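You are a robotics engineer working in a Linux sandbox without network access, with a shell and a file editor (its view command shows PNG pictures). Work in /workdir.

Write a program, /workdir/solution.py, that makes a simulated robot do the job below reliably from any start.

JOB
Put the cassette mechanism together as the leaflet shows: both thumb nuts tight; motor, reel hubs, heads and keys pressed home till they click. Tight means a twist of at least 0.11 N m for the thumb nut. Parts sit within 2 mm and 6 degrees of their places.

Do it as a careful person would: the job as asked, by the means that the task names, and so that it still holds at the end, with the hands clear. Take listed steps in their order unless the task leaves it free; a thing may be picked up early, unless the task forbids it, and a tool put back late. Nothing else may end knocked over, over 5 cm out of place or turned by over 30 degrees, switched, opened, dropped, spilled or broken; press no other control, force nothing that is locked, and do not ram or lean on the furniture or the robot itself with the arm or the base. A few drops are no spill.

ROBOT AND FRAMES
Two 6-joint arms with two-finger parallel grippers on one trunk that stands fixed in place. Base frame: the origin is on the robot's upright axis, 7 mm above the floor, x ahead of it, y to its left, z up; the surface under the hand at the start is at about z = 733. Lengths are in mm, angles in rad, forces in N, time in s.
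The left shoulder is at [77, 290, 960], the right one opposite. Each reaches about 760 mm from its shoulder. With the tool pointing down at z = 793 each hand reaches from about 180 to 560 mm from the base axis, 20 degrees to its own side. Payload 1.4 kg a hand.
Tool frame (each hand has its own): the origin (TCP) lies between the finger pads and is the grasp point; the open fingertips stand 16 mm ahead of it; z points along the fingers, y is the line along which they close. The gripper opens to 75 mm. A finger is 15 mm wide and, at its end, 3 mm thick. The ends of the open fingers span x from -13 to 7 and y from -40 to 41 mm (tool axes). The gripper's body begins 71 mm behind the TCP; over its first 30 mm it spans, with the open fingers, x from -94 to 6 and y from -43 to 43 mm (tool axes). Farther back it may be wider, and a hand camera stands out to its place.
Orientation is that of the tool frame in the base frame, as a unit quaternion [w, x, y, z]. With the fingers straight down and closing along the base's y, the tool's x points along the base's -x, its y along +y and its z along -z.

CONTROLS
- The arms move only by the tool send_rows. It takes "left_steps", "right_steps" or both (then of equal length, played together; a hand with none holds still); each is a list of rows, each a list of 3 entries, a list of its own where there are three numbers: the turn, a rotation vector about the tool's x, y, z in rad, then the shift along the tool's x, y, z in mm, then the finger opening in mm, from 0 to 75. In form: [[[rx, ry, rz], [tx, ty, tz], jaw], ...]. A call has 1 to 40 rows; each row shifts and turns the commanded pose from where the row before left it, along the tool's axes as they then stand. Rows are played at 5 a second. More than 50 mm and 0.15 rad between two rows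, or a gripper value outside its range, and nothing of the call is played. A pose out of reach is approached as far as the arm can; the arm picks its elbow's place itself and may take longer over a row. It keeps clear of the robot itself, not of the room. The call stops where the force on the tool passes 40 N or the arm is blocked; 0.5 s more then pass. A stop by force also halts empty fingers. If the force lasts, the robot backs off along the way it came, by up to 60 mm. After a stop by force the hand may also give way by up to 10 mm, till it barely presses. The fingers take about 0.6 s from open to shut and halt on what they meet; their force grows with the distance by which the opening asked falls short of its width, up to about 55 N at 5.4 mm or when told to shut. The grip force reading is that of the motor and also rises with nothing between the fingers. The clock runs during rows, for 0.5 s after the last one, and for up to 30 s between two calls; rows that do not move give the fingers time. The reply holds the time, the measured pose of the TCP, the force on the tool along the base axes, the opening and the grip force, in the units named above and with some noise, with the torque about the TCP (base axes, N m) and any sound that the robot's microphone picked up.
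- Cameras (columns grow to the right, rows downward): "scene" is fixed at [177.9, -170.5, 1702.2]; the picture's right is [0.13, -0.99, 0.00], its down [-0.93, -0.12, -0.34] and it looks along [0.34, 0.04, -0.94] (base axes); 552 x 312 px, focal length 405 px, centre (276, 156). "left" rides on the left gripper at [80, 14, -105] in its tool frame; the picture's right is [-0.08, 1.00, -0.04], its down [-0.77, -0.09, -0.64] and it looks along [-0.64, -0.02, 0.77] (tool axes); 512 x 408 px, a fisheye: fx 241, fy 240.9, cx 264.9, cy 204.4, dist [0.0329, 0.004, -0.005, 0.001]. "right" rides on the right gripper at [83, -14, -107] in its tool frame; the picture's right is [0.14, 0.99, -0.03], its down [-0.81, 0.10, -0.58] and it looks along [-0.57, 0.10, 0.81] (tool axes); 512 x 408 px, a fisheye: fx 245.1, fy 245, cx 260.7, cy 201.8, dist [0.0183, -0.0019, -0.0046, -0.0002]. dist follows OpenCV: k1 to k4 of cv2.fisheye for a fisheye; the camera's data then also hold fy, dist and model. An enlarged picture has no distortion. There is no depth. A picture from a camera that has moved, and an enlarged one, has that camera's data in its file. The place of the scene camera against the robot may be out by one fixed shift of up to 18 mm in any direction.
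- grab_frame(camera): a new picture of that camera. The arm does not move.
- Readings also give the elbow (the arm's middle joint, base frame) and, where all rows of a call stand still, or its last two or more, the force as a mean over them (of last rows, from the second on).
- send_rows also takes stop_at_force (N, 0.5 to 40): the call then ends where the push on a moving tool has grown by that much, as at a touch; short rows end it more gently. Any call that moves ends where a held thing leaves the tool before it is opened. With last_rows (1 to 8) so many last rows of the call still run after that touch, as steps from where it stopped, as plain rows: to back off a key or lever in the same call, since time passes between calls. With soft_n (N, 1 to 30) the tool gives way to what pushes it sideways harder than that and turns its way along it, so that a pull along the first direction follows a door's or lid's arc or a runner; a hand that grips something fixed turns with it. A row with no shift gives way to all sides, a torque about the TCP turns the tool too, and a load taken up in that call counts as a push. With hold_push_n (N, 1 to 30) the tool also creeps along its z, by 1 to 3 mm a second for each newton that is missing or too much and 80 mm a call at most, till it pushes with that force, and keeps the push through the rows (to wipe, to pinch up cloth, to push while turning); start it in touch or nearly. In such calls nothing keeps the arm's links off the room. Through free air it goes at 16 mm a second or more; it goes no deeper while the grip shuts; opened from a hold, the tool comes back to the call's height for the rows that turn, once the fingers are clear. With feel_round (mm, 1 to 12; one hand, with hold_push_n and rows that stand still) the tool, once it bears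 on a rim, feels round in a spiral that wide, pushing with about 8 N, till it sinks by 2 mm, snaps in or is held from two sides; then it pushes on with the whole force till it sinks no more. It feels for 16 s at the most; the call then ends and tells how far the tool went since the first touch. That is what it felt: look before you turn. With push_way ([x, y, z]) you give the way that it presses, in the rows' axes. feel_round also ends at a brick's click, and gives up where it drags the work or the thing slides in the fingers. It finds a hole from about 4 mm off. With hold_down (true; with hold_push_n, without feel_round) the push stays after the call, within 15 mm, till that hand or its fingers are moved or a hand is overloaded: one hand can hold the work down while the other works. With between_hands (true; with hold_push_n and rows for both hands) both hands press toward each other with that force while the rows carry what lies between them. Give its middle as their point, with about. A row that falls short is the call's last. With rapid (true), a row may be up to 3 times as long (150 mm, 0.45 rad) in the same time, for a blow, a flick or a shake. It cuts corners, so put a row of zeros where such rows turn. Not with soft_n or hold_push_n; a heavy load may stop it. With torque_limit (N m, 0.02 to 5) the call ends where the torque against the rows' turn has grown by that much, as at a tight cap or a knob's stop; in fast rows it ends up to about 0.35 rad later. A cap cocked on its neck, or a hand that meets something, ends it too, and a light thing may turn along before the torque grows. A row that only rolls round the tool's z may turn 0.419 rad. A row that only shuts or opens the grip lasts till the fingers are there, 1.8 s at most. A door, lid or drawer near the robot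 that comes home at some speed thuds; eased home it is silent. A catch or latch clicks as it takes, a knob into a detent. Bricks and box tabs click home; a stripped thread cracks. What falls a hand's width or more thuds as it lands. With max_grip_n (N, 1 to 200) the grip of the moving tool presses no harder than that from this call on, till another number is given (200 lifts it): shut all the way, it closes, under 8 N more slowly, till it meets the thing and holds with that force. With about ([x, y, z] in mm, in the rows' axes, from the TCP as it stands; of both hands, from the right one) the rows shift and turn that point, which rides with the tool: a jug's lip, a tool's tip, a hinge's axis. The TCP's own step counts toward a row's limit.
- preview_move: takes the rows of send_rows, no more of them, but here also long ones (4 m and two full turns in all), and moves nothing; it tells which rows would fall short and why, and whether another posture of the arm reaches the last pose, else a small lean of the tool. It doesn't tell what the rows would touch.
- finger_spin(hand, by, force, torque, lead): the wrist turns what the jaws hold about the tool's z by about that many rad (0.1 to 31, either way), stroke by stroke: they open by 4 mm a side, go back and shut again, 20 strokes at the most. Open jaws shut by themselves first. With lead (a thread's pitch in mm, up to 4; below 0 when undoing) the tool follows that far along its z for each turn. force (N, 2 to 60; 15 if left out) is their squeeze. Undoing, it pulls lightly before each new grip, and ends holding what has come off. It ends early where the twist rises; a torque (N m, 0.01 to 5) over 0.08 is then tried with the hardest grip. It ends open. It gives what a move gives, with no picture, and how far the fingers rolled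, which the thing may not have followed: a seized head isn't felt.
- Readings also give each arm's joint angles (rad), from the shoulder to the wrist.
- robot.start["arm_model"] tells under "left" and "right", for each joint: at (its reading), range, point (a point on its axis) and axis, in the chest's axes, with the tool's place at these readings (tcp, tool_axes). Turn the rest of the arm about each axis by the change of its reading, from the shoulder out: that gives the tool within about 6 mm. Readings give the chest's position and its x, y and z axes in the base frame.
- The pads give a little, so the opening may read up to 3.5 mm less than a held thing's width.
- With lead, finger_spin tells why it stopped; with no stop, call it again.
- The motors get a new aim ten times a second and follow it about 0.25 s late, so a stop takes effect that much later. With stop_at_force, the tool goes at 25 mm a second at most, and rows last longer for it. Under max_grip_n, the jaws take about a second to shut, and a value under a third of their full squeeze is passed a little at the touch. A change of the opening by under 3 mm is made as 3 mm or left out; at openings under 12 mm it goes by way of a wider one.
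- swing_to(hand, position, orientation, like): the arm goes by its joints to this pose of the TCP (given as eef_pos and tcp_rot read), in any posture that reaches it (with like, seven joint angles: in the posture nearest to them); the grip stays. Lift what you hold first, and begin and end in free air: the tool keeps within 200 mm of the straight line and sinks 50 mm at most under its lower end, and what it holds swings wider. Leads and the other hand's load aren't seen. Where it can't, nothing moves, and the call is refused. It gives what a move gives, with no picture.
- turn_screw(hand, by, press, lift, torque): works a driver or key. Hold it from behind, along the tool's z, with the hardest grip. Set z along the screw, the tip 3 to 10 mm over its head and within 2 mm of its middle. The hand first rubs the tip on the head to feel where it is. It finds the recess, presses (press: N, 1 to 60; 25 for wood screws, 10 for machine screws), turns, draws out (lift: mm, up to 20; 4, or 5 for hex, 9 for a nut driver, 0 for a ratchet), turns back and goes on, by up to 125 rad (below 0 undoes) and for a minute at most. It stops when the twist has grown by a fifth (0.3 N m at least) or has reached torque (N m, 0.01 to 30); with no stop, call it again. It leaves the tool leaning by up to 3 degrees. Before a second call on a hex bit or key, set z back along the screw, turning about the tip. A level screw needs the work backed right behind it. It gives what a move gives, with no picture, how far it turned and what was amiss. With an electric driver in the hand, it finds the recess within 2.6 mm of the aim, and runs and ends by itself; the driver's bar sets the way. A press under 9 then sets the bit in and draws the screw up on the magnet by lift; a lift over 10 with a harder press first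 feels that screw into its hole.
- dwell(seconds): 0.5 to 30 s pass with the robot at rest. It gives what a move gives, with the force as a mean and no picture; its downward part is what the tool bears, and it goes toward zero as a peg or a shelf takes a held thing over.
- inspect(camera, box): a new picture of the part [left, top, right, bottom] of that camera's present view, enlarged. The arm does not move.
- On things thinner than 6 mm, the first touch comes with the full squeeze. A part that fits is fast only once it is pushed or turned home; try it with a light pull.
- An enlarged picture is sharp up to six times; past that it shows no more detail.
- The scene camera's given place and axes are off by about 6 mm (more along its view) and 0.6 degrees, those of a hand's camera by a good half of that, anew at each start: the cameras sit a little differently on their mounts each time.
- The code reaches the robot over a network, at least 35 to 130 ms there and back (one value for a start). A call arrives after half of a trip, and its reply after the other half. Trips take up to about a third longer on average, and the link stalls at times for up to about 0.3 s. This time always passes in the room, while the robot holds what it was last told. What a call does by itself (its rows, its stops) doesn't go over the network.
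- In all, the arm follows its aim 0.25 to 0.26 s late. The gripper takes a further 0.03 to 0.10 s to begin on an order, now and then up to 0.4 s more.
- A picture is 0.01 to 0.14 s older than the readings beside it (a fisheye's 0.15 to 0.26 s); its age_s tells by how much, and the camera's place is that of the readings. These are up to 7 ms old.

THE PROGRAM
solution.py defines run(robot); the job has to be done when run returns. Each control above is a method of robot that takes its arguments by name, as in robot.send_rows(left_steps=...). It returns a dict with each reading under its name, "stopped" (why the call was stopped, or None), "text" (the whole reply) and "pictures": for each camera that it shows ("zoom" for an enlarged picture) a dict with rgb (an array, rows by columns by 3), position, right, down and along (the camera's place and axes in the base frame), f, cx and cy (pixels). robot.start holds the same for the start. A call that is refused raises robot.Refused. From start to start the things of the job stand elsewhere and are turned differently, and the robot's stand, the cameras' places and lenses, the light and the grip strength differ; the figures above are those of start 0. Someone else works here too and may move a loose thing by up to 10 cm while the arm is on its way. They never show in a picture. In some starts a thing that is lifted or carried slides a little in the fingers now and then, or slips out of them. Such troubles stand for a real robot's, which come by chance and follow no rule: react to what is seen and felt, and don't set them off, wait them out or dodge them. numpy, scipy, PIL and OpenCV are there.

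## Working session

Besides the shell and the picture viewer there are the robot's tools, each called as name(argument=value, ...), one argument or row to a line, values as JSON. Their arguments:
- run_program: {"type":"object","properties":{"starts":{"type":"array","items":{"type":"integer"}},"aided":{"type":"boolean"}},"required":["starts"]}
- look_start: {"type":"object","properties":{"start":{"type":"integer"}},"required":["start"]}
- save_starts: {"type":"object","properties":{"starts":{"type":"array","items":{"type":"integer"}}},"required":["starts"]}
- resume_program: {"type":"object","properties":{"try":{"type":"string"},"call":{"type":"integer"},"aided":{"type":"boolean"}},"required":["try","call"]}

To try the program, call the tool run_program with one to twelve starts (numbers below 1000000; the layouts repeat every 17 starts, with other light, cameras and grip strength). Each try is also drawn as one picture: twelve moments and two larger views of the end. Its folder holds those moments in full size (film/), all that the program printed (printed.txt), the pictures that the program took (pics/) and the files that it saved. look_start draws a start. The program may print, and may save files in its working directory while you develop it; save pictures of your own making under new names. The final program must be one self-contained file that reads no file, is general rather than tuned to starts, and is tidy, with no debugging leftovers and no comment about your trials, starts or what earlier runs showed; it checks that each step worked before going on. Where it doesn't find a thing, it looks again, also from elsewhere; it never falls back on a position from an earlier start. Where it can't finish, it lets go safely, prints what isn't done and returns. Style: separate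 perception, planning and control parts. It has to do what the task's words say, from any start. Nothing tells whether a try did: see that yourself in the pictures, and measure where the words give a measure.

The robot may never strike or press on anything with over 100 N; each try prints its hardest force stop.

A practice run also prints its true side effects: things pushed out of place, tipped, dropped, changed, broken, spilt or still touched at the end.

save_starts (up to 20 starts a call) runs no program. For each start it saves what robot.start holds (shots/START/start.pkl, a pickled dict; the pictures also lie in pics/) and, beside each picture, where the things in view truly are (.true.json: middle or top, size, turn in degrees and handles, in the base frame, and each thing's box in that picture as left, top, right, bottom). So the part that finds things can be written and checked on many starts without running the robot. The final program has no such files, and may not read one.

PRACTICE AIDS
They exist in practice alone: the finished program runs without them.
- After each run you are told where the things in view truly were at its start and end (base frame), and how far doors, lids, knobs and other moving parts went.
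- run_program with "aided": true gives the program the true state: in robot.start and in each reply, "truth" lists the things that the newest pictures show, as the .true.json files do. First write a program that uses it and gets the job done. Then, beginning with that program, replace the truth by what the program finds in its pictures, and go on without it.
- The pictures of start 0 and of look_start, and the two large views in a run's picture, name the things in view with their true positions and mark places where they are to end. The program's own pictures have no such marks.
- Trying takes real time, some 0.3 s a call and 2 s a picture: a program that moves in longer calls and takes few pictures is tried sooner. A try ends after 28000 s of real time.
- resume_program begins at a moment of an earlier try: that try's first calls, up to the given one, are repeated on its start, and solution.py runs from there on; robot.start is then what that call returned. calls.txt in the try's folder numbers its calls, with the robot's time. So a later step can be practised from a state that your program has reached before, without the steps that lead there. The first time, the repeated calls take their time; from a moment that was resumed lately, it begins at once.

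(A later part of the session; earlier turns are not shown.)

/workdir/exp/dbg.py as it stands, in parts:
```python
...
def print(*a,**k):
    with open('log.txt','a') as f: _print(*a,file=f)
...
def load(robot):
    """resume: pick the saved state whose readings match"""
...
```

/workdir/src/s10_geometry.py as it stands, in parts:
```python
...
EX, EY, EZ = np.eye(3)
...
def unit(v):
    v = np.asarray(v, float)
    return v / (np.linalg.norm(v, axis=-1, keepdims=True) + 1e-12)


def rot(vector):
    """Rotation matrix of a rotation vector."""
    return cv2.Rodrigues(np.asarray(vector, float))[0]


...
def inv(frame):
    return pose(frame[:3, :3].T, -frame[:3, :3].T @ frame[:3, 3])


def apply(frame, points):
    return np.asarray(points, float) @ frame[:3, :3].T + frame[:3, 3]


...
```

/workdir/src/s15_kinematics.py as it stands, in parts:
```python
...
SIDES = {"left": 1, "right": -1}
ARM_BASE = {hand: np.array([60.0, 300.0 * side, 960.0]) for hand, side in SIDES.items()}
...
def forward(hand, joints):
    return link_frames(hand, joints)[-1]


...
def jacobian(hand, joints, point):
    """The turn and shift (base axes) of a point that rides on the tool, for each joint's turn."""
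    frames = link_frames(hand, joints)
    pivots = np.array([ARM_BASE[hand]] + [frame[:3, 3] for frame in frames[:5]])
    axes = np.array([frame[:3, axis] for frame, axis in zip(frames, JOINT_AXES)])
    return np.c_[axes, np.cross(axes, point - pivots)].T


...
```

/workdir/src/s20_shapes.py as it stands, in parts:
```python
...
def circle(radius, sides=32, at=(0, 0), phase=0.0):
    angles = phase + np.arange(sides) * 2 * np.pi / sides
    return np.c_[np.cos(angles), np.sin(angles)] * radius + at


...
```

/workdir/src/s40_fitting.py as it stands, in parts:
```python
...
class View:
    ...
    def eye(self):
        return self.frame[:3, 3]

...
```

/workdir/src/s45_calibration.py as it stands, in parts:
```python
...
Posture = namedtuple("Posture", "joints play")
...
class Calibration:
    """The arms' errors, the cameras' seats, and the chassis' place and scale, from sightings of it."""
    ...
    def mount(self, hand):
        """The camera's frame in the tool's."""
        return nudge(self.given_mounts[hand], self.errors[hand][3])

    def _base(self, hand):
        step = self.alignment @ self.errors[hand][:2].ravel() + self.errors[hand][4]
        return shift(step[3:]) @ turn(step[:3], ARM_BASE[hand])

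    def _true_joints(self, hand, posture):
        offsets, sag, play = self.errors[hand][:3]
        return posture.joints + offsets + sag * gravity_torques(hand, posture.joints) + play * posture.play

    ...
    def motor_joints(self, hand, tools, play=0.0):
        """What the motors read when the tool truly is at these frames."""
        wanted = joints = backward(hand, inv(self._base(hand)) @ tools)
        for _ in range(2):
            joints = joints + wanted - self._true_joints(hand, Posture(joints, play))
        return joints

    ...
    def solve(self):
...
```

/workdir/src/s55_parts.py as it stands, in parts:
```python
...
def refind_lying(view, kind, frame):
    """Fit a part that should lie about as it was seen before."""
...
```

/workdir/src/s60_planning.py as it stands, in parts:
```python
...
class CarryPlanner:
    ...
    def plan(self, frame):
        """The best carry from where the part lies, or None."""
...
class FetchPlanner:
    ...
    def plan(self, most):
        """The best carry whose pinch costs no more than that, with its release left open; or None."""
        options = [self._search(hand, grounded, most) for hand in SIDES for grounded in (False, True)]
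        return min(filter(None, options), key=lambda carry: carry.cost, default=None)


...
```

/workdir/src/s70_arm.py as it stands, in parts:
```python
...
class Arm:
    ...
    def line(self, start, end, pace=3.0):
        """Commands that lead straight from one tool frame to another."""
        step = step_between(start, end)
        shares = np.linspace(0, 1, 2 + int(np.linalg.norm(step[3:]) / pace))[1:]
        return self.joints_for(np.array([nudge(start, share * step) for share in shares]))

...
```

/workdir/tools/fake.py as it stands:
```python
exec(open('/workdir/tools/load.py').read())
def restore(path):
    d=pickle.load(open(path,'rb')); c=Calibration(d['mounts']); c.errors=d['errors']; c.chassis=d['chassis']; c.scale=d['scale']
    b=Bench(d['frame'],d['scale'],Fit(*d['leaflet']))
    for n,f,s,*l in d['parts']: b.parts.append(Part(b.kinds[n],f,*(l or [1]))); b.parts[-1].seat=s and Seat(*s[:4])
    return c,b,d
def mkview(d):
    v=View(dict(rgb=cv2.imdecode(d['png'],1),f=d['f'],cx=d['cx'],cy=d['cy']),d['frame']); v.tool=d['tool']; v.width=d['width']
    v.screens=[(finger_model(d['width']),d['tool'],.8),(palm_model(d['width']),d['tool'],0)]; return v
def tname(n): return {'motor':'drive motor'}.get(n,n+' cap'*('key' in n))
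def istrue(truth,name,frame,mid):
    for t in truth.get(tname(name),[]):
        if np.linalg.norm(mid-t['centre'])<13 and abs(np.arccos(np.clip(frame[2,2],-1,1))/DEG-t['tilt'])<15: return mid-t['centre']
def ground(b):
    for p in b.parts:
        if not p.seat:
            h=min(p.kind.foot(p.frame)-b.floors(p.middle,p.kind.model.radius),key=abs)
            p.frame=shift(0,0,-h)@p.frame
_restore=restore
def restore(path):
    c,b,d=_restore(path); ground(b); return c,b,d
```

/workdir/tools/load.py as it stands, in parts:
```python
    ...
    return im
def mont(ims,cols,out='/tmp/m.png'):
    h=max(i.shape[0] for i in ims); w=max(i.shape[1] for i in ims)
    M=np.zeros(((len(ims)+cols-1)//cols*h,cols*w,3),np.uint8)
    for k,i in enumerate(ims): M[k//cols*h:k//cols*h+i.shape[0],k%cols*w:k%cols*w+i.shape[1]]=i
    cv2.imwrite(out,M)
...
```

```bash
cd /workdir && cat > /tmp/b.py <<'E'
exec(open('/workdir/tools/fake.py').read())
import glob,sys
np.set_printoptions(precision=2,suppress=True,linewidth=170)
rows=[]
for run in sorted(glob.glob('/workdir/runs/0[34]*_start*')):
  sts=sorted(glob.glob(f'{run}/st/*plan.pkl'))
  if not sts or run[14:17]<'036': continue
  try: d=pickle.load(open(sts[0],'rb'))
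  except Exception as e: continue
  c=Calibration(d['mounts']); c.errors=d['errors']
  prev=None
  for f in sorted(glob.glob(f'{run}/dump/*refind_lying.pkl')):
    k=pickle.load(open(f,'rb'))
    v=k['view']; T=v['tool']; eye=v['frame'][:3,3]
    hand=min(SIDES,key=lambda h:np.abs(T@c.mount(h)-v['frame']).max())
    q=c.motor_joints(hand,T); p=k['got'][:3,3]
    r=p-apply(inv(c._base(hand)),p)
    first=prev is None or np.abs(prev-k['guess']).max()>1e-6
    if first: g0=k['guess'][:3,3]
    prev=k['got']
    rows.append((run[14:],f[-21:-17],k['kind'],hand,q,p-g0,r,first,unit(p-eye),p))
pickle.dump(rows,open('/tmp/rows.pkl','wb')); print(len(rows))
E
time python3 /tmp/b.py; cat > /tmp/c.py <<'E'
import pickle,numpy as np
np.set_printoptions(precision=1,suppress=True,linewidth=170)
rows=pickle.load(open('/tmp/rows.pkl','rb'))
for r in sorted(rows,key=lambda r:r[4][2]):
    if r[4][2]<0.72 and np.linalg.norm(r[6])>5 and r[7]: print(r[0],r[1],r[2][:6],r[3][0],round(r[4][2],2),'d',r[5],'rigid',r[6],'f',round(r[5]@r[6]/(r[6]@r[6]),2))
E
python3 /tmp/c.py | head -70
```

```text
3706
042_start168 0723 reel h r 0.28 d [7.9 0.5 1.1] rigid [15.5  3.7  2.3] f 0.49
037_start80 0155 reel g l 0.4 d [-1.5 -2.1 -0.5] rigid [6.6 3.1 4.9] f -0.25
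041_start135 0185 reel g l 0.41 d [ 6.3 -2.3  3.8] rigid [17.3  4.6  9.3] f 0.33
036_start64 0589 reel h l 0.41 d [-3.1  2.9  0.3] rigid [-13.1   8.1   1.4] f 0.27
037_start78 0605 reel h r 0.42 d [ 0.2 -0.1 -0.4] rigid [ 7.5 -2.9  6.4] f -0.0
041_start152 0902 pinch  l 0.47 d [ 0.2 -1.3 -0.5] rigid [16.   4.2  6.1] f -0.02
036_start68 0625 reel h r 0.47 d [ 2.9 -0.9  0.4] rigid [ 6.8  0.4 -0.2] f 0.42
049_start186 0887 pinch  l 0.47 d [8.4 0.7 6. ] rigid [17.1  8.6 10.7] f 0.45
037_start84 0870 pinch  l 0.48 d [7.2 1.1 4.3] rigid [18.   6.5 14.4] f 0.35
037_start80 0131 reel g l 0.49 d [-2.4 -1.4 -0.1] rigid [6.2 3.2 5.1] f -0.27
041_start135 0734 reel h r 0.49 d [-1.2 -0.5  0.4] rigid [ 6.5 -2.7  9.4] f -0.02
049_start186 0927 pinch  l 0.49 d [7.8 0.1 7.5] rigid [17.   8.6 10.7] f 0.45
036_start67 0157 reel g l 0.49 d [ 0.4 -2.2  0.1] rigid [17.6  4.1  8.7] f -0.0
041_start135 1134 play k r 0.49 d [ 1.3  1.8 -1.5] rigid [ 6.6 -3.4 14. ] f -0.07
037_start84 0885 pinch  l 0.5 d [ 3.  -0.1  6. ] rigid [18.   6.5 14.4] f 0.25
036_start67 0636 reel h l 0.5 d [8.9 0.8 6.5] rigid [18.1  5.  11.7] f 0.49
041_start152 0956 play k r 0.5 d [ 0.1  2.6 -0.3] rigid [ 7.1 -5.7 15.1] f -0.06
037_start76 0232 flywhe r 0.5 d [15.1  1.   0.8] rigid [17.2 -0.7  5.6] f 0.8
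036_start67 0620 reel h l 0.51 d [7.3 3.9 3.1] rigid [18.1  5.  11.6] f 0.38
036_start66 0726 reel h r 0.51 d [ 4.6 -0.1  0.7] rigid [15.2  2.5  1.6] f 0.29
039_start118 0933 pinch  l 0.51 d [9.5 1.4 6. ] rigid [19.1  5.3 16.4] f 0.44
041_start135 0691 reel h r 0.51 d [-0.4  2.3 -0.8] rigid [ 6.8 -3.1 12.5] f -0.09
037_start78 0250 flywhe l 0.51 d [-1.3 -0.7 -0.2] rigid [ 8.   1.5 -1.5] f -0.16
041_start152 0861 pinch  l 0.51 d [ 3.2  3.3 -1. ] rigid [16.3  5.5  9.9] f 0.15
041_start152 0975 play k r 0.51 d [ 1.4 -0.1  0.1] rigid [ 7.1 -5.7 15.1] f 0.04
042_start154 0151 reel g l 0.51 d [-0.9 -1.3 -0.5] rigid [ 8.2 -5.2  1.8] f -0.01
049_start186 0978 pinch  l 0.51 d [12.9 -0.8  4.2] rigid [17.2  8.7 10.8] f 0.53
049_start224 0189 idler  l 0.52 d [-1.8  0.9 -3.6] rigid [11.8  0.7  2.5] f -0.2
041_start135 0943 pinch  l 0.52 d [7.  1.1 5.9] rigid [17.6  5.3 12.5] f 0.41
049_start224 0163 reel g l 0.52 d [-1.1 -0.6 -3.7] rigid [11.8  0.7  2.9] f -0.16
039_start118 0977 pinch  l 0.52 d [8.4 3.5 5.3] rigid [19.1  5.2 16.3] f 0.4
039_start118 0737 reel h r 0.52 d [ 1.6  1.3 -0.1] rigid [ 8.6 -3.3 15.7] f 0.02
049_start186 0953 pinch  l 0.52 d [6.6 3.6 5.9] rigid [17.1  8.6 10.7] f 0.43
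049_start186 0643 reel h r 0.52 d [ 0.6 -0.7  0.4] rigid [ 3.9 -3.2  6.8] f 0.1
042_start156 0187 idler  l 0.52 d [-1.5 -1.1 -3.3] rigid [10.9  0.9  3.2] f -0.21
041_start135 0999 pinch  l 0.52 d [8.3 5.  6. ] rigid [17.6  5.3 12.4] f 0.5
041_start135 0986 pinch  l 0.52 d [ 7.3 -0.2  5.7] rigid [17.6  5.3 12.4] f 0.4
049_start186 0900 pinch  l 0.52 d [6.9 1.5 7. ] rigid [17.1  8.6 10.7] f 0.43
042_start157 0274 flywhe l 0.53 d [-2.1 -0.7 -0.7] rigid [14.6  8.2  1.7] f -0.13
041_start135 1004 pinch  l 0.53 d [5.6 1.  5.5] rigid [17.6  5.3 12.4] f 0.35
048_start180 0140 reel g l 0.53 d [-1.6 -1.6 -2.2] rigid [ 7.8  0.8 -0.7] f -0.2
039_start101 0677 reel h r 0.53 d [ 0.6 -1.4 -1.2] rigid [ 5.5 -4.3  8.2] f -0.01
037_start84 0910 pinch  l 0.53 d [6.7 2.  1.9] rigid [18.1  6.5 14.4] f 0.28
048_start189 1195 record r 0.53 d [-7.8 -0.7  3. ] rigid [-7.4 -9.4 12.9] f 0.33
039_start118 0950 pinch  l 0.53 d [11.1  0.1  5. ] rigid [19.1  5.2 16.3] f 0.45
049_start186 0636 reel h l 0.53 d [ 6.6 -1.8  6.7] rigid [17.2  8.3  9.8] f 0.36
041_start135 0991 pinch  l 0.53 d [11.9  3.3  1.1] rigid [17.7  5.3 12.5] f 0.48
049_start186 0933 pinch  l 0.53 d [5.7 1.  6.2] rigid [17.1  8.6 10.7] f 0.36
049_start186 0670 reel h r 0.54 d [-0.3  1.8  0.1] rigid [ 3.9 -3.2  6.8] f -0.09
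049_start186 0894 pinch  l 0.54 d [8.2 2.3 5.2] rigid [17.1  8.6 10.7] f 0.45
039_start118 0971 pinch  l 0.54 d [4.2 1.  3.9] rigid [19.1  5.2 16.2] f 0.23
039_start118 0164 reel g l 0.54 d [-0.6 -1.7 -2.1] rigid [18.7  4.4 12.3] f -0.09
036_start67 0624 reel h r 0.55 d [-7.8  0.3 -0.2] rigid [ 7.7 -4.2 13.8] f -0.24
036_start67 0656 reel h r 0.55 d [-7.4 -0.2 -0. ] rigid [ 7.7 -4.2 13.8] f -0.21
036_start67 0652 reel h l 0.55 d [7.  0.3 4.9] rigid [18.1  5.  11.6] f 0.38
041_start135 0168 reel g l 0.55 d [-1.1 -1.4 -0.6] rigid [17.4  4.6  9.2] f -0.08
048_start178 0364 thumb  r 0.55 d [5.4 0.2 0.1] rigid [15.3 -0.8  2.9] f 0.34
037_start69 0139 reel g l 0.56 d [ 0.9 -2.3 -1.3] rigid [ 6.5 -4.9  0.6] f 0.25
039_start118 0938 pinch  l 0.56 d [6.  0.  5.8] rigid [19.1  5.2 16.4] f 0.32
037_start84 0882 pinch  l 0.56 d [5.5 0.5 3.1] rigid [18.   6.5 14.3] f 0.26
036_start67 0628 reel h l 0.56 d [ 7.2 -0.9  3.8] rigid [18.1  5.  11.6] f 0.35
037_start76 0761 play k r 0.56 d [ 1.9 -0.8  5.5] rigid [16.3 -0.6  6.4] f 0.22
036_start67 0660 reel h l 0.56 d [7.3 0.7 5.1] rigid [18.1  5.  11.6] f 0.4
037_start76 0346 thumb  r 0.56 d [4.8 0.7 1.9] rigid [16.5 -0.2  4.5] f 0.3
036_start67 0644 reel h l 0.56 d [ 7.8 -1.9  4.4] rigid [18.1  5.  11.6] f 0.37
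045_start171 0729 play h r 0.56 d [-0.9 -1.3  4.1] rigid [-4.8 -3.1  3.3] f 0.5
049_start186 0604 reel h r 0.57 d [ 5.2  2.6 -0.1] rigid [ 3.9 -3.2  6.8] f 0.15
039_start118 0987 pinch  l 0.57 d [7.3 1.4 4.9] rigid [19.1  5.2 16.3] f 0.34
037_start72 0577 reel h r 0.57 d [ 0.9 -0.5  0.5] rigid [-2.8  2.   5.7] f -0.01
036_start67 0632 reel h r 0.57 d [-6.7 -0.8 -0.8] rigid [ 7.7 -4.2 13.8] f -0.22
real	0m13.244s
user	0m5.800s
sys	0m1.407s
```

```bash
cd /workdir && cat > /tmp/b.py <<'E'
exec(open('/workdir/tools/fake.py').read())
import glob,sys
np.set_printoptions(precision=2,suppress=True,linewidth=170)
rows=[]
for run in sorted(glob.glob('/workdir/runs/0[34]*_start*')):
  sts=sorted(glob.glob(f'{run}/st/*plan.pkl'))
  if not sts or run[14:17]<'036': continue
  try: d=pickle.load(open(sts[0],'rb'))
  except Exception as e: continue
  c=Calibration(d['mounts']); c.errors=d['errors']
  prev=None
  for f in sorted(glob.glob(f'{run}/dump/*refind_lying.pkl')):
    k=pickle.load(open(f,'rb'))
    v=k['view']; T=v['tool']; eye=v['frame'][:3,3]
    hand=min(SIDES,key=lambda h:np.abs(T@c.mount(h)-v['frame']).max())
    q=c.motor_joints(hand,T); p=k['got'][:3,3]
    first=prev is None or np.abs(prev-k['guess']).max()>1e-6
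    if first: g0=k['guess'][:3,3]
    prev=k['got']
    loc=apply(inv(d['frame']),g0)
    if abs(loc[0])<100 and abs(loc[1])<110 and loc[2]>-3: continue
    rows.append(dict(run=run[14:],n=f[-21:-17],kind=k['kind'],hand=hand,q=q,d=p-g0,first=first,los=unit(p-eye),p=p,errors=d['errors'][hand],T=T,src='lying'))
  prevn=-99
  for f in sorted(glob.glob(f'{run}/dump/*_seat.pkl')):
    k=pickle.load(open(f,'rb')); n=int(f[-13:-9])
    v=k['view']; T=v['tool']; eye=v['frame'][:3,3]
    if (inv(k['seat'])@k['got'])[2,3]<9: continue
    hand=min(SIDES,key=lambda h:np.abs(T@c.mount(h)-v['frame']).max())
    q=c.motor_joints(hand,T); p=k['seat'][:3,3]
    g0=(d['chassis']@inv(k['chassis'])@k['seat'])[:3,3]
    rows.append(dict(run=run[14:],n=n,kind=k['kind'],hand=hand,q=q,d=p-g0,first=n-prevn>12,los=unit(p-eye),p=p,errors=d['errors'][hand],T=T,src='seat')); prevn=n
pickle.dump(rows,open('/tmp/rows.pkl','wb')); print(len(rows))
E
time python3 /tmp/b.py; cat > /tmp/c.py <<'E'
exec(open('/workdir/tools/fake.py').read())
np.set_printoptions(precision=1,suppress=True,linewidth=170)
rows=pickle.load(open('/tmp/rows.pkl','rb'))
c=Calibration({})
P=[]
for r in rows:
    h=r['hand']; c.errors[h]=r['errors']
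    step=c.alignment@r['errors'][:2].ravel()+r['errors'][4]
    qt=c._true_joints(h,Posture(r['q'],0))
    rig=step[3:]+np.cross(step[:3],r['p']-ARM_BASE[h])
    J=jacobian(h,r['q'],r['p'])
    dq=np.linalg.solve(J,np.r_[step[:3],rig])
    if np.linalg.norm(rig)>8 and np.linalg.norm(r['d'])<25: P.append((dq[2],r['d']@rig/(rig@rig),r['q'][2],r['src']=='seat'))
P=np.array(P); print(len(P))
im=np.full((700,1500,3),255,np.uint8)
def X(x): return int(750+np.arcsinh(x/.2)*220)
for x in (-2,-1,-.5,-.3,-.2,-.1,0,.1,.2,.3,.5,1,2): cv2.line(im,(X(x),0),(X(x),700),(200,200,200)); cv2.putText(im,str(x),(X(x),690),0,.5,(0,0,0))
for y in (-.2,0,.2,.4,.6,.8,1): cv2.line(im,(0,int(520-y*480)),(1500,int(520-y*480)),(200,200,200)); cv2.putText(im,str(y),(0,int(520-y*480)),0,.5,(0,0,0))
for x,y,q,s in P: cv2.circle(im,(X(x),int(520-y*480)),2,(255,0,0) if s else (0,0,255),-1)
cv2.imwrite('/tmp/m.png',im)
E
python3 /tmp/c.py
```

```text
3304
2172
real	0m14.675s
user	0m6.570s
sys	0m2.864s
```

View /tmp/m.png

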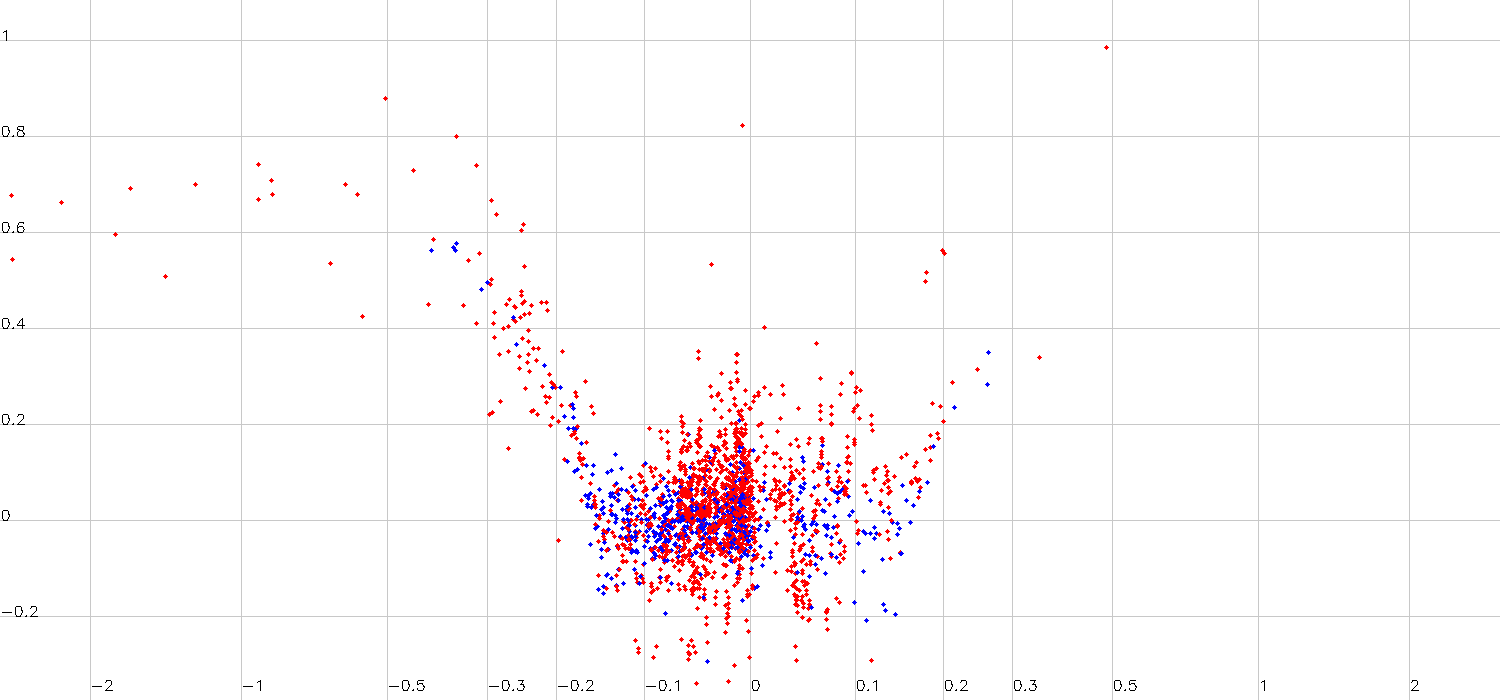

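```bash
cd /workdir && cat > /tmp/d.py <<'E'
exec(open('/workdir/tools/fake.py').read())
np.set_printoptions(precision=2,suppress=True,linewidth=170)
rows=[r for r in pickle.load(open('/tmp/rows.pkl','rb')) if np.linalg.norm(r['d'])<25]
c=Calibration({})
for r in rows:
    h=r['hand']; c.errors[h]=r['errors']
    r['step']=step=c.alignment@r['errors'][:2].ravel()+r['errors'][4]
    r['qt']=qt=c._true_joints(h,Posture(r['q'],0))
    r['pl']=apply(inv(c._base(h)@forward(h,qt)),r['p'])
    for n,q in (('m',r['q']),('t',qt)):
        t=forward(h,q)[:3,3]
        r['J'+n]=jacobian(h,q,t); r['w'+n]=np.r_[step[:3],step[3:]+np.cross(step[:3],t-ARM_BASE[h])]
    r['dq']=np.linalg.solve(r['Jm'],r['wm'])[2]
    r['pl0']=r['p']-ARM_BASE[h]+ARM_BASE['left']
A={k:np.array([r[k] for r in rows]) for k in ('q','qt','pl','Jm','Jt','wm','wt','dq','d','pl0','los')}
seat=np.array([r['src']=='seat' for r in rows])
def pred(L,lam,at,norm,rw=1.0):
    W=np.r_[[rw]*3,[1e-3]*3]
    J=A['J'+at]*W[:,None]; w=A['w'+at]*W
    dq=(np.swapaxes(J,1,2)@np.linalg.solve(J@np.swapaxes(J,1,2)+lam**2*np.eye(6),w[...,None]))[...,0]
    dq*=np.minimum(1,L/np.linalg.norm(dq,norm,1))[:,None]
    T=forward('left',A['qt']+dq)
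    return A['pl0']-(np.einsum('nij,nj->ni',T[:,:3,:3],A['pl'])+T[:,:3,3])
def score(e):
    e=e-0.6*A['los']*(e*A['los']).sum(1,keepdims=True); n=np.linalg.norm(e,axis=1); a=np.abs(A['dq'])
    return np.array([np.minimum(n[m],4).mean() for s in (~seat,seat) for m in (s&(a<.08),s&(a>.08)&(a<.15),s&(a>.15)&(a<.4),s&(a>.4)) if m.any()])
print('old',score(A['d']))
for at in 'mt':
  for norm,Ls in ((np.inf,(.13,.14,.15,.16,.17)),(2,(.17,.18,.2,.22))):
    for L in Ls:
      for lam in (.003,.01,.02): print(at,norm,L,lam,score(A['d']-pred(L,lam,at,norm)))
E
python3 /tmp/d.py
```

```text
old [1.71 1.92 3.46 4.   1.05 1.   2.51 4.  ]
m inf 0.13 0.003 [1.71 2.13 2.83 3.82 1.06 1.24 2.82 4.  ]
m inf 0.13 0.01 [1.71 2.14 2.68 3.43 1.07 1.26 2.75 4.  ]
m inf 0.13 0.02 [1.72 2.22 2.52 3.93 1.1  1.43 2.61 4.  ]
m inf 0.14 0.003 [1.71 2.09 2.52 3.79 1.06 1.16 2.32 4.  ]
m inf 0.14 0.01 [1.71 2.11 2.39 3.43 1.07 1.19 2.26 4.  ]
m inf 0.14 0.02 [1.72 2.2  2.6  3.94 1.1  1.41 2.23 4.  ]
m inf 0.15 0.003 [1.71 2.08 2.29 3.77 1.06 1.14 1.95 3.93]
m inf 0.15 0.01 [1.71 2.1  2.24 3.46 1.07 1.18 1.94 3.94]
m inf 0.15 0.02 [1.72 2.2  2.79 3.95 1.1  1.41 2.09 4.  ]
m inf 0.16 0.003 [1.71 2.08 2.24 3.75 1.06 1.14 1.87 3.75]
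m inf 0.16 0.01 [1.71 2.1  2.32 3.49 1.07 1.18 1.91 3.79]
m inf 0.16 0.02 [1.72 2.2  2.98 3.96 1.1  1.41 2.1  4.  ]
m inf 0.17 0.003 [1.71 2.08 2.34 3.74 1.06 1.14 1.99 3.62]
m inf 0.17 0.01 [1.71 2.1  2.5  3.54 1.07 1.18 2.04 3.69]
m inf 0.17 0.02 [1.72 2.2  3.09 3.97 1.1  1.41 2.16 4.  ]
m 2 0.17 0.003 [1.71 2.1  2.5  3.79 1.06 1.16 2.36 4.  ]
m 2 0.17 0.01 [1.71 2.11 2.36 3.44 1.07 1.2  2.3  4.  ]
m 2 0.17 0.02 [1.72 2.2  2.65 3.95 1.1  1.41 2.28 4.  ]
m 2 0.18 0.003 [1.71 2.08 2.29 3.78 1.06 1.14 2.04 4.  ]
m 2 0.18 0.01 [1.71 2.1  2.23 3.46 1.07 1.18 2.03 4.  ]
m 2 0.18 0.02 [1.72 2.2  2.8  3.95 1.1  1.41 2.14 4.  ]
m 2 0.2 0.003 [1.71 2.08 2.28 3.75 1.06 1.14 1.92 3.7 ]
m 2 0.2 0.01 [1.71 2.1  2.42 3.52 1.07 1.18 1.97 3.76]
m 2 0.2 0.02 [1.72 2.2  3.06 3.97 1.1  1.41 2.12 4.  ]
m 2 0.22 0.003 [1.71 2.08 2.52 3.72 1.06 1.14 2.12 3.54]
m 2 0.22 0.01 [1.71 2.1  2.76 3.62 1.07 1.18 2.12 3.65]
m 2 0.22 0.02 [1.72 2.2  3.14 3.99 1.1  1.41 2.22 4.  ]
t inf 0.13 0.003 [1.7  2.06 2.75 3.78 1.05 1.17 2.8  4.  ]
t inf 0.13 0.01 [1.7  2.07 2.61 3.44 1.05 1.2  2.73 4.  ]
t inf 0.13 0.02 [1.7  2.15 2.56 3.94 1.08 1.38 2.63 4.  ]
t inf 0.14 0.003 [1.7  2.02 2.45 3.75 1.05 1.09 2.32 4.  ]
t inf 0.14 0.01 [1.7  2.04 2.33 3.42 1.05 1.13 2.28 4.  ]
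t inf 0.14 0.02 [1.7  2.13 2.71 3.95 1.08 1.36 2.3  4.  ]
t inf 0.15 0.003 [1.7  2.01 2.24 3.72 1.05 1.06 2.01 3.98]
t inf 0.15 0.01 [1.7  2.03 2.26 3.42 1.05 1.12 2.02 4.  ]
t inf 0.15 0.02 [1.7  2.13 2.91 3.96 1.08 1.36 2.2  4.  ]
t inf 0.16 0.003 [1.7  2.01 2.27 3.69 1.05 1.06 1.99 3.83]
t inf 0.16 0.01 [1.7  2.03 2.42 3.45 1.05 1.12 2.05 3.9 ]
t inf 0.16 0.02 [1.7  2.13 3.07 3.97 1.08 1.36 2.22 4.  ]
t inf 0.17 0.003 [1.7  2.01 2.42 3.67 1.05 1.06 2.14 3.73]
t inf 0.17 0.01 [1.7  2.03 2.62 3.5  1.05 1.12 2.18 3.84]
t inf 0.17 0.02 [1.7  2.13 3.16 3.98 1.08 1.36 2.28 4.  ]
t 2 0.17 0.003 [1.7  2.03 2.42 3.75 1.05 1.09 2.36 4.  ]
t 2 0.17 0.01 [1.7  2.04 2.31 3.42 1.05 1.13 2.32 4.  ]
t 2 0.17 0.02 [1.7  2.13 2.75 3.95 1.08 1.36 2.36 4.  ]
t 2 0.18 0.003 [1.7  2.01 2.24 3.73 1.05 1.06 2.09 4.  ]
t 2 0.18 0.01 [1.7  2.03 2.26 3.42 1.05 1.12 2.1  4.  ]
t 2 0.18 0.02 [1.7  2.13 2.91 3.96 1.08 1.36 2.26 4.  ]
t 2 0.2 0.003 [1.7  2.01 2.34 3.68 1.05 1.06 2.06 3.79]
t 2 0.2 0.01 [1.7  2.03 2.53 3.48 1.05 1.12 2.11 3.88]
t 2 0.2 0.02 [1.7  2.13 3.13 3.97 1.08 1.36 2.23 4.  ]
t 2 0.22 0.003 [1.7  2.01 2.65 3.65 1.05 1.06 2.27 3.69]
t 2 0.22 0.01 [1.7  2.03 2.9  3.57 1.05 1.12 2.27 3.84]
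t 2 0.22 0.02 [1.7  2.13 3.2  3.99 1.08 1.36 2.34 4.  ]
```

```bash
cd /workdir && cat > /tmp/e.py <<'E'
exec(open('/tmp/d.py').read().split("print('old'")[0])
np.set_printoptions(precision=1,suppress=True,linewidth=200)
P=pred(.155,.005,'m',np.inf)
def loc(r,v):
    a=r['q'][0]; return rot(-a*EZ)@v
for k in np.argsort(A['dq']):
    r=rows[k]
    if abs(r['dq'])>.2 and (r['src']=='seat' or k%3==0 or r['dq']>0):
        s=r['step']; rig=s[3:]+np.cross(s[:3],r['p']-ARM_BASE[r['hand']])
        print(r['run'],r['n'],r['src'][0],r['kind'][:6],r['hand'][0],'q2 %.2f dq %.2f'%(r['q'][2],r['dq']),'rig',loc(r,rig),'d',loc(r,r['d']),'pred',loc(r,P[k]))
E
python3 /tmp/e.py
```

```text
041_start135 1010 l pinch  l q2 0.27 dq -2.29 rig [14.4 11.1 12.9] d [10.5  5.   9.4] pred [14.2  8.9  9.9]
041_start135 0954 l pinch  l q2 0.29 dq -1.79 rig [14.9 10.5 13. ] d [11.1  3.4  7.4] pred [14.6  8.7 10.3]
041_start135 1017 l pinch  l q2 0.32 dq -0.92 rig [14.4 11.1 12.9] d [10.   5.3 10. ] pred [13.1  8.7  9.7]
041_start135 0965 l pinch  l q2 0.33 dq -0.87 rig [14.7 10.7 13. ] d [11.3  4.  10. ] pred [13.3  8.4  9.7]
039_start118 0718 l reel h l q2 0.36 dq -0.66 rig [15.5 11.7 16.3] d [10.8  1.2  9.9] pred [13.1  8.7 11.5]
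049_start186 0906 l pinch  l q2 0.35 dq -0.61 rig [13.1 13.6 11.2] d [10.9  5.1 11.2] pred [11.   9.6  7.6]
041_start135 0946 l pinch  l q2 0.38 dq -0.58 rig [14.8 10.6 13. ] d [11.   5.3  9.3] pred [12.1  7.5  8.8]
048_start189 439 s deck p l q2 0.62 dq -0.40 rig [21.9  8.6 -4.7] d [11.4  9.   0.7] pred [15.   5.7 -2.5]
048_start189 451 s deck p l q2 0.68 dq -0.36 rig [21.9  8.6 -4.7] d [11.3  9.3  0.1] pred [14.   5.3 -2.3]
048_start189 443 s deck p l q2 0.68 dq -0.36 rig [21.9  8.6 -4.7] d [11.2  9.1  0. ] pred [13.9  5.2 -2.3]
048_start189 447 s deck p l q2 0.69 dq -0.35 rig [21.8  8.7 -4.7] d [11.9  8.1 -0.2] pred [13.8  5.2 -2.3]
049_start186 0938 l pinch  l q2 0.44 dq -0.33 rig [13.2 13.5 11.2] d [7.8 4.3 8.9] pred [8.4 7.  5.5]
049_start186 0658 l reel h l q2 0.45 dq -0.32 rig [12.6 14.3 10.2] d [8.4 0.9 7.1] pred [7.8 7.2 4.8]
048_start178 0838 l play k r q2 0.54 dq -0.32 rig [15.2 -2.7  5.3] d [10.1 -3.6  6.3] pred [ 9.1 -1.4  2.7]
042_start168 0842 l play h r q2 0.56 dq -0.31 rig [16.3 -4.6  3.8] d [ 7.8 -7.2  1.8] pred [ 9.7 -2.5  2. ]
048_start189 432 s deck p l q2 0.75 dq -0.31 rig [21.8  8.7 -4.7] d [10.1  6.8  0.5] pred [12.5  4.7 -2. ]
048_start189 435 s deck p l q2 0.77 dq -0.30 rig [21.8  8.7 -4.7] d [9.8 8.1 0.2] pred [12.1  4.6 -1.9]
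041_start135 0999 l pinch  l q2 0.52 dq -0.29 rig [15.3  9.9 12.8] d [6.6 7.1 6. ] pred [8.6 4.7 5.7]
037_start76 0765 l play k r q2 0.57 dq -0.29 rig [16.2 -1.6  6.7] d [ 2.  -0.4  5.5] pred [ 8.9 -0.7  3.2]
039_start118 0933 l pinch  l q2 0.51 dq -0.29 rig [15.7 11.7 16.9] d [8.4 4.7 6. ] pred [8.5 5.4 7.4]
037_start84 0870 l pinch  l q2 0.48 dq -0.28 rig [14.2 12.6 14.8] d [6.3 3.6 4.3] pred [7.7 5.5 6.2]
037_start84 0885 l pinch  l q2 0.50 dq -0.28 rig [15.1 11.4 14.8] d [2.9 0.7 6. ] pred [8.1 5.  6.2]
049_start186 0927 l pinch  l q2 0.49 dq -0.27 rig [13.1 13.7 11.1] d [7.3 2.7 7.5] pred [6.9 5.8 4.4]
041_start152 0861 l pinch  l q2 0.51 dq -0.27 rig [13.7 10.1 10.2] d [ 2.   4.1 -1. ] pred [7.1 4.2 4. ]
048_start189 425 s deck p l q2 0.85 dq -0.26 rig [21.8  8.8 -4.7] d [8.4 6.9 0.2] pred [10.4  4.  -1.5]
037_start76 0297 l deck p r q2 0.55 dq -0.26 rig [ 12.  -12.7   1.8] d [ 5.9 -4.5  0.5] pred [ 6.2 -5.1  0.9]
039_start118 0950 l pinch  l q2 0.53 dq -0.26 rig [15.5 12.  16.7] d [10.3  4.2  5. ] pred [7.3 4.7 6.2]
048_start189 331 s motor l q2 0.77 dq -0.25 rig [19.4 12.  -4.5] d [ 5.1  8.1 -0.6] pred [ 9.3  5.2 -1.2]
039_start118 0987 l pinch  l q2 0.57 dq -0.25 rig [16.7 10.2 16.7] d [6.6 3.3 4.9] pred [7.6 3.9 6. ]
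036_start67 0652 l reel h l q2 0.55 dq -0.25 rig [14.9 11.3 12. ] d [6.4 2.9 4.9] pred [6.9 4.2 4.2]
036_start67 0628 l reel h l q2 0.56 dq -0.24 rig [14.9 11.3 12. ] d [7.1 1.7 3.8] pred [6.6 3.9 3.9]
039_start118 0708 l reel h l q2 0.58 dq -0.24 rig [15.7 11.7 16.1] d [6.8 2.  4.3] pred [6.7 4.1 5.2]
049_start186 0894 l pinch  l q2 0.54 dq -0.23 rig [13.5 13.4 11.1] d [7.1 4.7 5.2] pred [5.9 4.5 3.4]
037_start84 0910 l pinch  l q2 0.53 dq -0.22 rig [13.7 13.3 14.8] d [5.3 4.6 1.9] pred [5.3 3.8 4.1]
048_start189 1029 s pinch  l q2 1.00 dq -0.21 rig [21.5  8.5 -4.6] d [6.1 6.  0.5] pred [ 7.6  2.8 -1. ]
048_start178 0828 l play k r q2 0.69 dq -0.21 rig [15.2 -2.5  5.2] d [ 6.3 -0.9  4.2] pred [ 5.4 -0.7  1.5]
039_start118 0966 l pinch  l q2 0.61 dq -0.21 rig [16.4 10.8 16.7] d [4.1 4.1 3.1] pred [5.7 3.  4.2]
049_start186 0965 l pinch  l q2 0.53 dq -0.21 rig [12.4 14.5 11.1] d [6.  6.2 4.4] pred [4.6 3.9 2.7]
041_start152 0624 l reel h l q2 0.58 dq -0.21 rig [13.  11.1  9.7] d [5.6 1.  2.7] pred [4.6 2.8 2.3]
042_start168 717 s reel h r q2 0.62 dq -0.21 rig [13.5 -8.7  2.4] d [ 2.8 -5.  -3.4] pred [ 4.9 -2.3  0.9]
048_start178 0256 l flywhe r q2 0.65 dq -0.20 rig [12.7 -9.3  3.7] d [ 3.5 -2.5  1.8] pred [ 4.3 -2.3  1.1]
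048_start189 1198 l record r q2 0.76 dq 0.20 rig [-11.1  -4.4  12.6] d [-11.8   5.4   4.8] pred [-0.7 -1.2  2.9]
048_start177 0273 l cam ge l q2 0.68 dq 0.21 rig [-9.4  6.9  5.3] d [0.3 4.5 3.6] pred [-0.7  1.9  1.5]
049_start183 173 s reel g l q2 0.75 dq 0.21 rig [-14.5  -2.5   2.5] d [-3.2 -0.   2.2] pred [-2.5 -0.3  0.9]
048_start189 1172 l record r q2 0.65 dq 0.25 rig [-11.2  -4.   12.6] d [-2.2 -1.8  5. ] pred [-2.3 -1.7  4.7]
036_start64 577 s reel h l q2 0.56 dq 0.26 rig [-13.8  -6.7   1.4] d [-4.1 -0.7  3.9] pred [-3.8 -2.4  0.9]
049_start183 169 s reel g l q2 0.66 dq 0.26 rig [-14.5  -2.5   2.5] d [-4.8  0.3  3.4] pred [-4.4 -0.7  1.3]
048_start189 1195 l record r q2 0.53 dq 0.35 rig [-11.1  -4.6  12.7] d [-7.2  3.1  3. ] pred [-4.2 -2.7  7.1]
048_start177 0266 l cam ge l q2 0.41 dq 0.49 rig [-11.1   3.7   5.4] d [-6.5 14.5  7.2] pred [-5.7  2.6  3.7]
041_start135 1013 l pinch  l q2 0.24 dq 127.78 rig [14.4 11.2 12.9] d [10.8  5.   9.4] pred [9.4 0.3 0.2]
```

```bash
cd /workdir && cat > /tmp/e.py <<'E'
exec(open('/tmp/d.py').read().split("print('old'")[0])
step=np.array([r['step'] for r in rows]); q=A['q']
rig=step[:,3:]+np.cross(step[:,:3],A['pl0']-ARM_BASE['left'])
al=np.array([c.alignment@r['errors'][:2].ravel() for r in rows]); rig2=al[:,3:]+np.cross(al[:,:3],A['pl0']-ARM_BASE['left'])
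print('old',score(A['d']))
b=q[:,2]-.24; el=q[:,1]+b/2
u=np.c_[np.sin(el)*np.cos(q[:,0]),np.sin(el)*np.sin(q[:,0]),np.cos(el)]
for name,st_,rg in (('all',step,rig),('align',al,rig2),('shift',step,step[:,3:])):
  rad=np.abs((st_[:,3:]*u).sum(1))
  for L in (38,40,42,44,47):
    for lo in (.2,.3,.4):
      s=np.clip(L*np.sin(b/2)/rad,lo,1)
      print(name,L,lo,score(A['d']-(1-s)[:,None]*rg))
E
python3 /tmp/e.py; cat src/s10*.py | sed -n 1,90p
```

```text
old [1.71 1.92 3.46 4.   1.05 1.   2.51 4.  ]
all 38 0.2 [1.71 1.93 2.41 3.71 1.05 1.01 1.83 3.07]
all 38 0.3 [1.71 1.93 2.41 3.46 1.05 1.01 1.83 3.07]
all 38 0.4 [1.71 1.93 2.41 3.51 1.05 1.01 1.83 2.86]
all 40 0.2 [1.71 1.93 2.46 3.71 1.05 1.   1.89 2.93]
all 40 0.3 [1.71 1.93 2.46 3.46 1.05 1.   1.89 2.93]
all 40 0.4 [1.71 1.93 2.46 3.51 1.05 1.   1.89 2.86]
all 42 0.2 [1.71 1.92 2.6  3.71 1.05 1.   2.02 2.85]
all 42 0.3 [1.71 1.92 2.6  3.47 1.05 1.   2.02 2.85]
all 42 0.4 [1.71 1.92 2.6  3.51 1.05 1.   2.02 2.85]
all 44 0.2 [1.71 1.92 2.79 3.71 1.05 1.   2.18 2.85]
all 44 0.3 [1.71 1.92 2.79 3.48 1.05 1.   2.18 2.85]
all 44 0.4 [1.71 1.92 2.79 3.51 1.05 1.   2.18 2.85]
all 47 0.2 [1.71 1.92 3.02 3.72 1.05 1.   2.37 2.99]
all 47 0.3 [1.71 1.92 3.02 3.49 1.05 1.   2.37 2.99]
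all 47 0.4 [1.71 1.92 3.02 3.51 1.05 1.   2.37 2.99]
align 38 0.2 [1.71 1.95 2.71 4.   1.05 1.01 1.95 3.44]
align 38 0.3 [1.71 1.95 2.71 3.97 1.05 1.01 1.95 3.44]
align 38 0.4 [1.71 1.95 2.7  3.95 1.05 1.01 1.95 3.37]
align 40 0.2 [1.71 1.94 2.68 4.   1.05 1.   2.04 3.38]
align 40 0.3 [1.71 1.94 2.68 3.97 1.05 1.   2.04 3.38]
align 40 0.4 [1.71 1.94 2.68 3.95 1.05 1.   2.04 3.37]
align 42 0.2 [1.71 1.93 2.71 4.   1.05 1.   2.16 3.38]
align 42 0.3 [1.71 1.93 2.71 3.97 1.05 1.   2.16 3.38]
align 42 0.4 [1.71 1.93 2.71 3.95 1.05 1.   2.16 3.38]
align 44 0.2 [1.71 1.92 2.81 4.   1.05 1.   2.29 3.43]
align 44 0.3 [1.71 1.92 2.81 3.97 1.05 1.   2.29 3.43]
align 44 0.4 [1.71 1.92 2.81 3.95 1.05 1.   2.29 3.43]
align 47 0.2 [1.71 1.92 3.02 3.99 1.05 1.   2.4  3.62]
align 47 0.3 [1.71 1.92 3.02 3.97 1.05 1.   2.4  3.62]
align 47 0.4 [1.71 1.92 3.02 3.95 1.05 1.   2.4  3.62]
shift 38 0.2 [1.71 1.93 3.26 4.   1.05 1.01 1.73 2.71]
shift 38 0.3 [1.71 1.93 3.26 4.   1.05 1.01 1.73 2.71]
shift 38 0.4 [1.71 1.93 3.26 4.   1.05 1.01 1.73 2.07]
shift 40 0.2 [1.71 1.92 3.3  4.   1.05 1.   1.78 2.33]
shift 40 0.3 [1.71 1.92 3.3  4.   1.05 1.   1.78 2.33]
shift 40 0.4 [1.71 1.92 3.3  4.   1.05 1.   1.78 2.07]
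shift 42 0.2 [1.71 1.92 3.33 4.   1.05 1.   1.92 2.  ]
shift 42 0.3 [1.71 1.92 3.33 4.   1.05 1.   1.92 2.  ]
shift 42 0.4 [1.71 1.92 3.33 4.   1.05 1.   1.92 2.  ]
shift 44 0.2 [1.71 1.92 3.37 4.   1.05 1.   2.08 1.75]
shift 44 0.3 [1.71 1.92 3.37 4.   1.05 1.   2.08 1.75]
shift 44 0.4 [1.71 1.92 3.37 4.   1.05 1.   2.08 1.75]
shift 47 0.2 [1.71 1.92 3.4  4.   1.05 1.   2.3  1.6 ]
shift 47 0.3 [1.71 1.92 3.4  4.   1.05 1.   2.3  1.6 ]
shift 47 0.4 [1.71 1.92 3.4  4.   1.05 1.   2.3  1.6 ]
import contextlib
import copy
import itertools
from collections import Counter, namedtuple

import cv2
import numpy as np
from scipy.optimize import least_squares
from scipy.spatial import cKDTree
from scipy.spatial.transform import Rotation

# =====================================================================================
# GEOMETRY
# =====================================================================================

EX, EY, EZ = np.eye(3)
DEG = np.pi / 180


def unit(v):
    v = np.asarray(v, float)
    return v / (np.linalg.norm(v, axis=-1, keepdims=True) + 1e-12)


def rot(vector):
    """Rotation matrix of a rotation vector."""
    return cv2.Rodrigues(np.asarray(vector, float))[0]


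def rotvec(matrix):
    return Rotation.from_matrix(matrix[..., :3, :3]).as_rotvec()


def pose(rotation=None, position=(0, 0, 0)):
    out = np.eye(4)
    if rotation is not None:
        out[:3, :3] = rotation
    out[:3, 3] = position
    return out


def shift(x, y=None, z=None):
    return pose(None, x if y is None else (x, y, z))


def turn(vector, about=(0, 0, 0)):
    """The motion that turns by a rotation vector about a point."""
    rotation = rot(vector)
    return pose(rotation, about - rotation @ np.asarray(about, float))


def inv(frame):
    return pose(frame[:3, :3].T, -frame[:3, :3].T @ frame[:3, 3])


def apply(frame, points):
    return np.asarray(points, float) @ frame[:3, :3].T + frame[:3, 3]


def nudge(frame, step):
    """The frame after a step [turn, shift] along its own axes."""
    return frame @ pose(rot(step[:3]), step[3:6])


def step_between(frame, other):
    """The step [turn, shift], along the axes of frame, that leads to other."""
    change = inv(frame) @ other
    return np.r_[rotvec(change), change[:3, 3]]


def angle_between(a, b):
    return np.arccos(np.clip(np.dot(unit(a), unit(b)), -1, 1))


def swing(a, b):
    """The shortest rotation vector that takes direction a to direction b."""
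    axis = np.cross(a, b)
    if np.linalg.norm(axis) < 1e-9:
        axis = np.cross(a, EX if abs(unit(a)[0]) < 0.9 else EY)
    return unit(axis) * angle_between(a, b)


def wrap(angle):
    return (angle + np.pi) % (2 * np.pi) - np.pi


def heading(vector):
    return np.arctan2(vector[1], vector[0])
```

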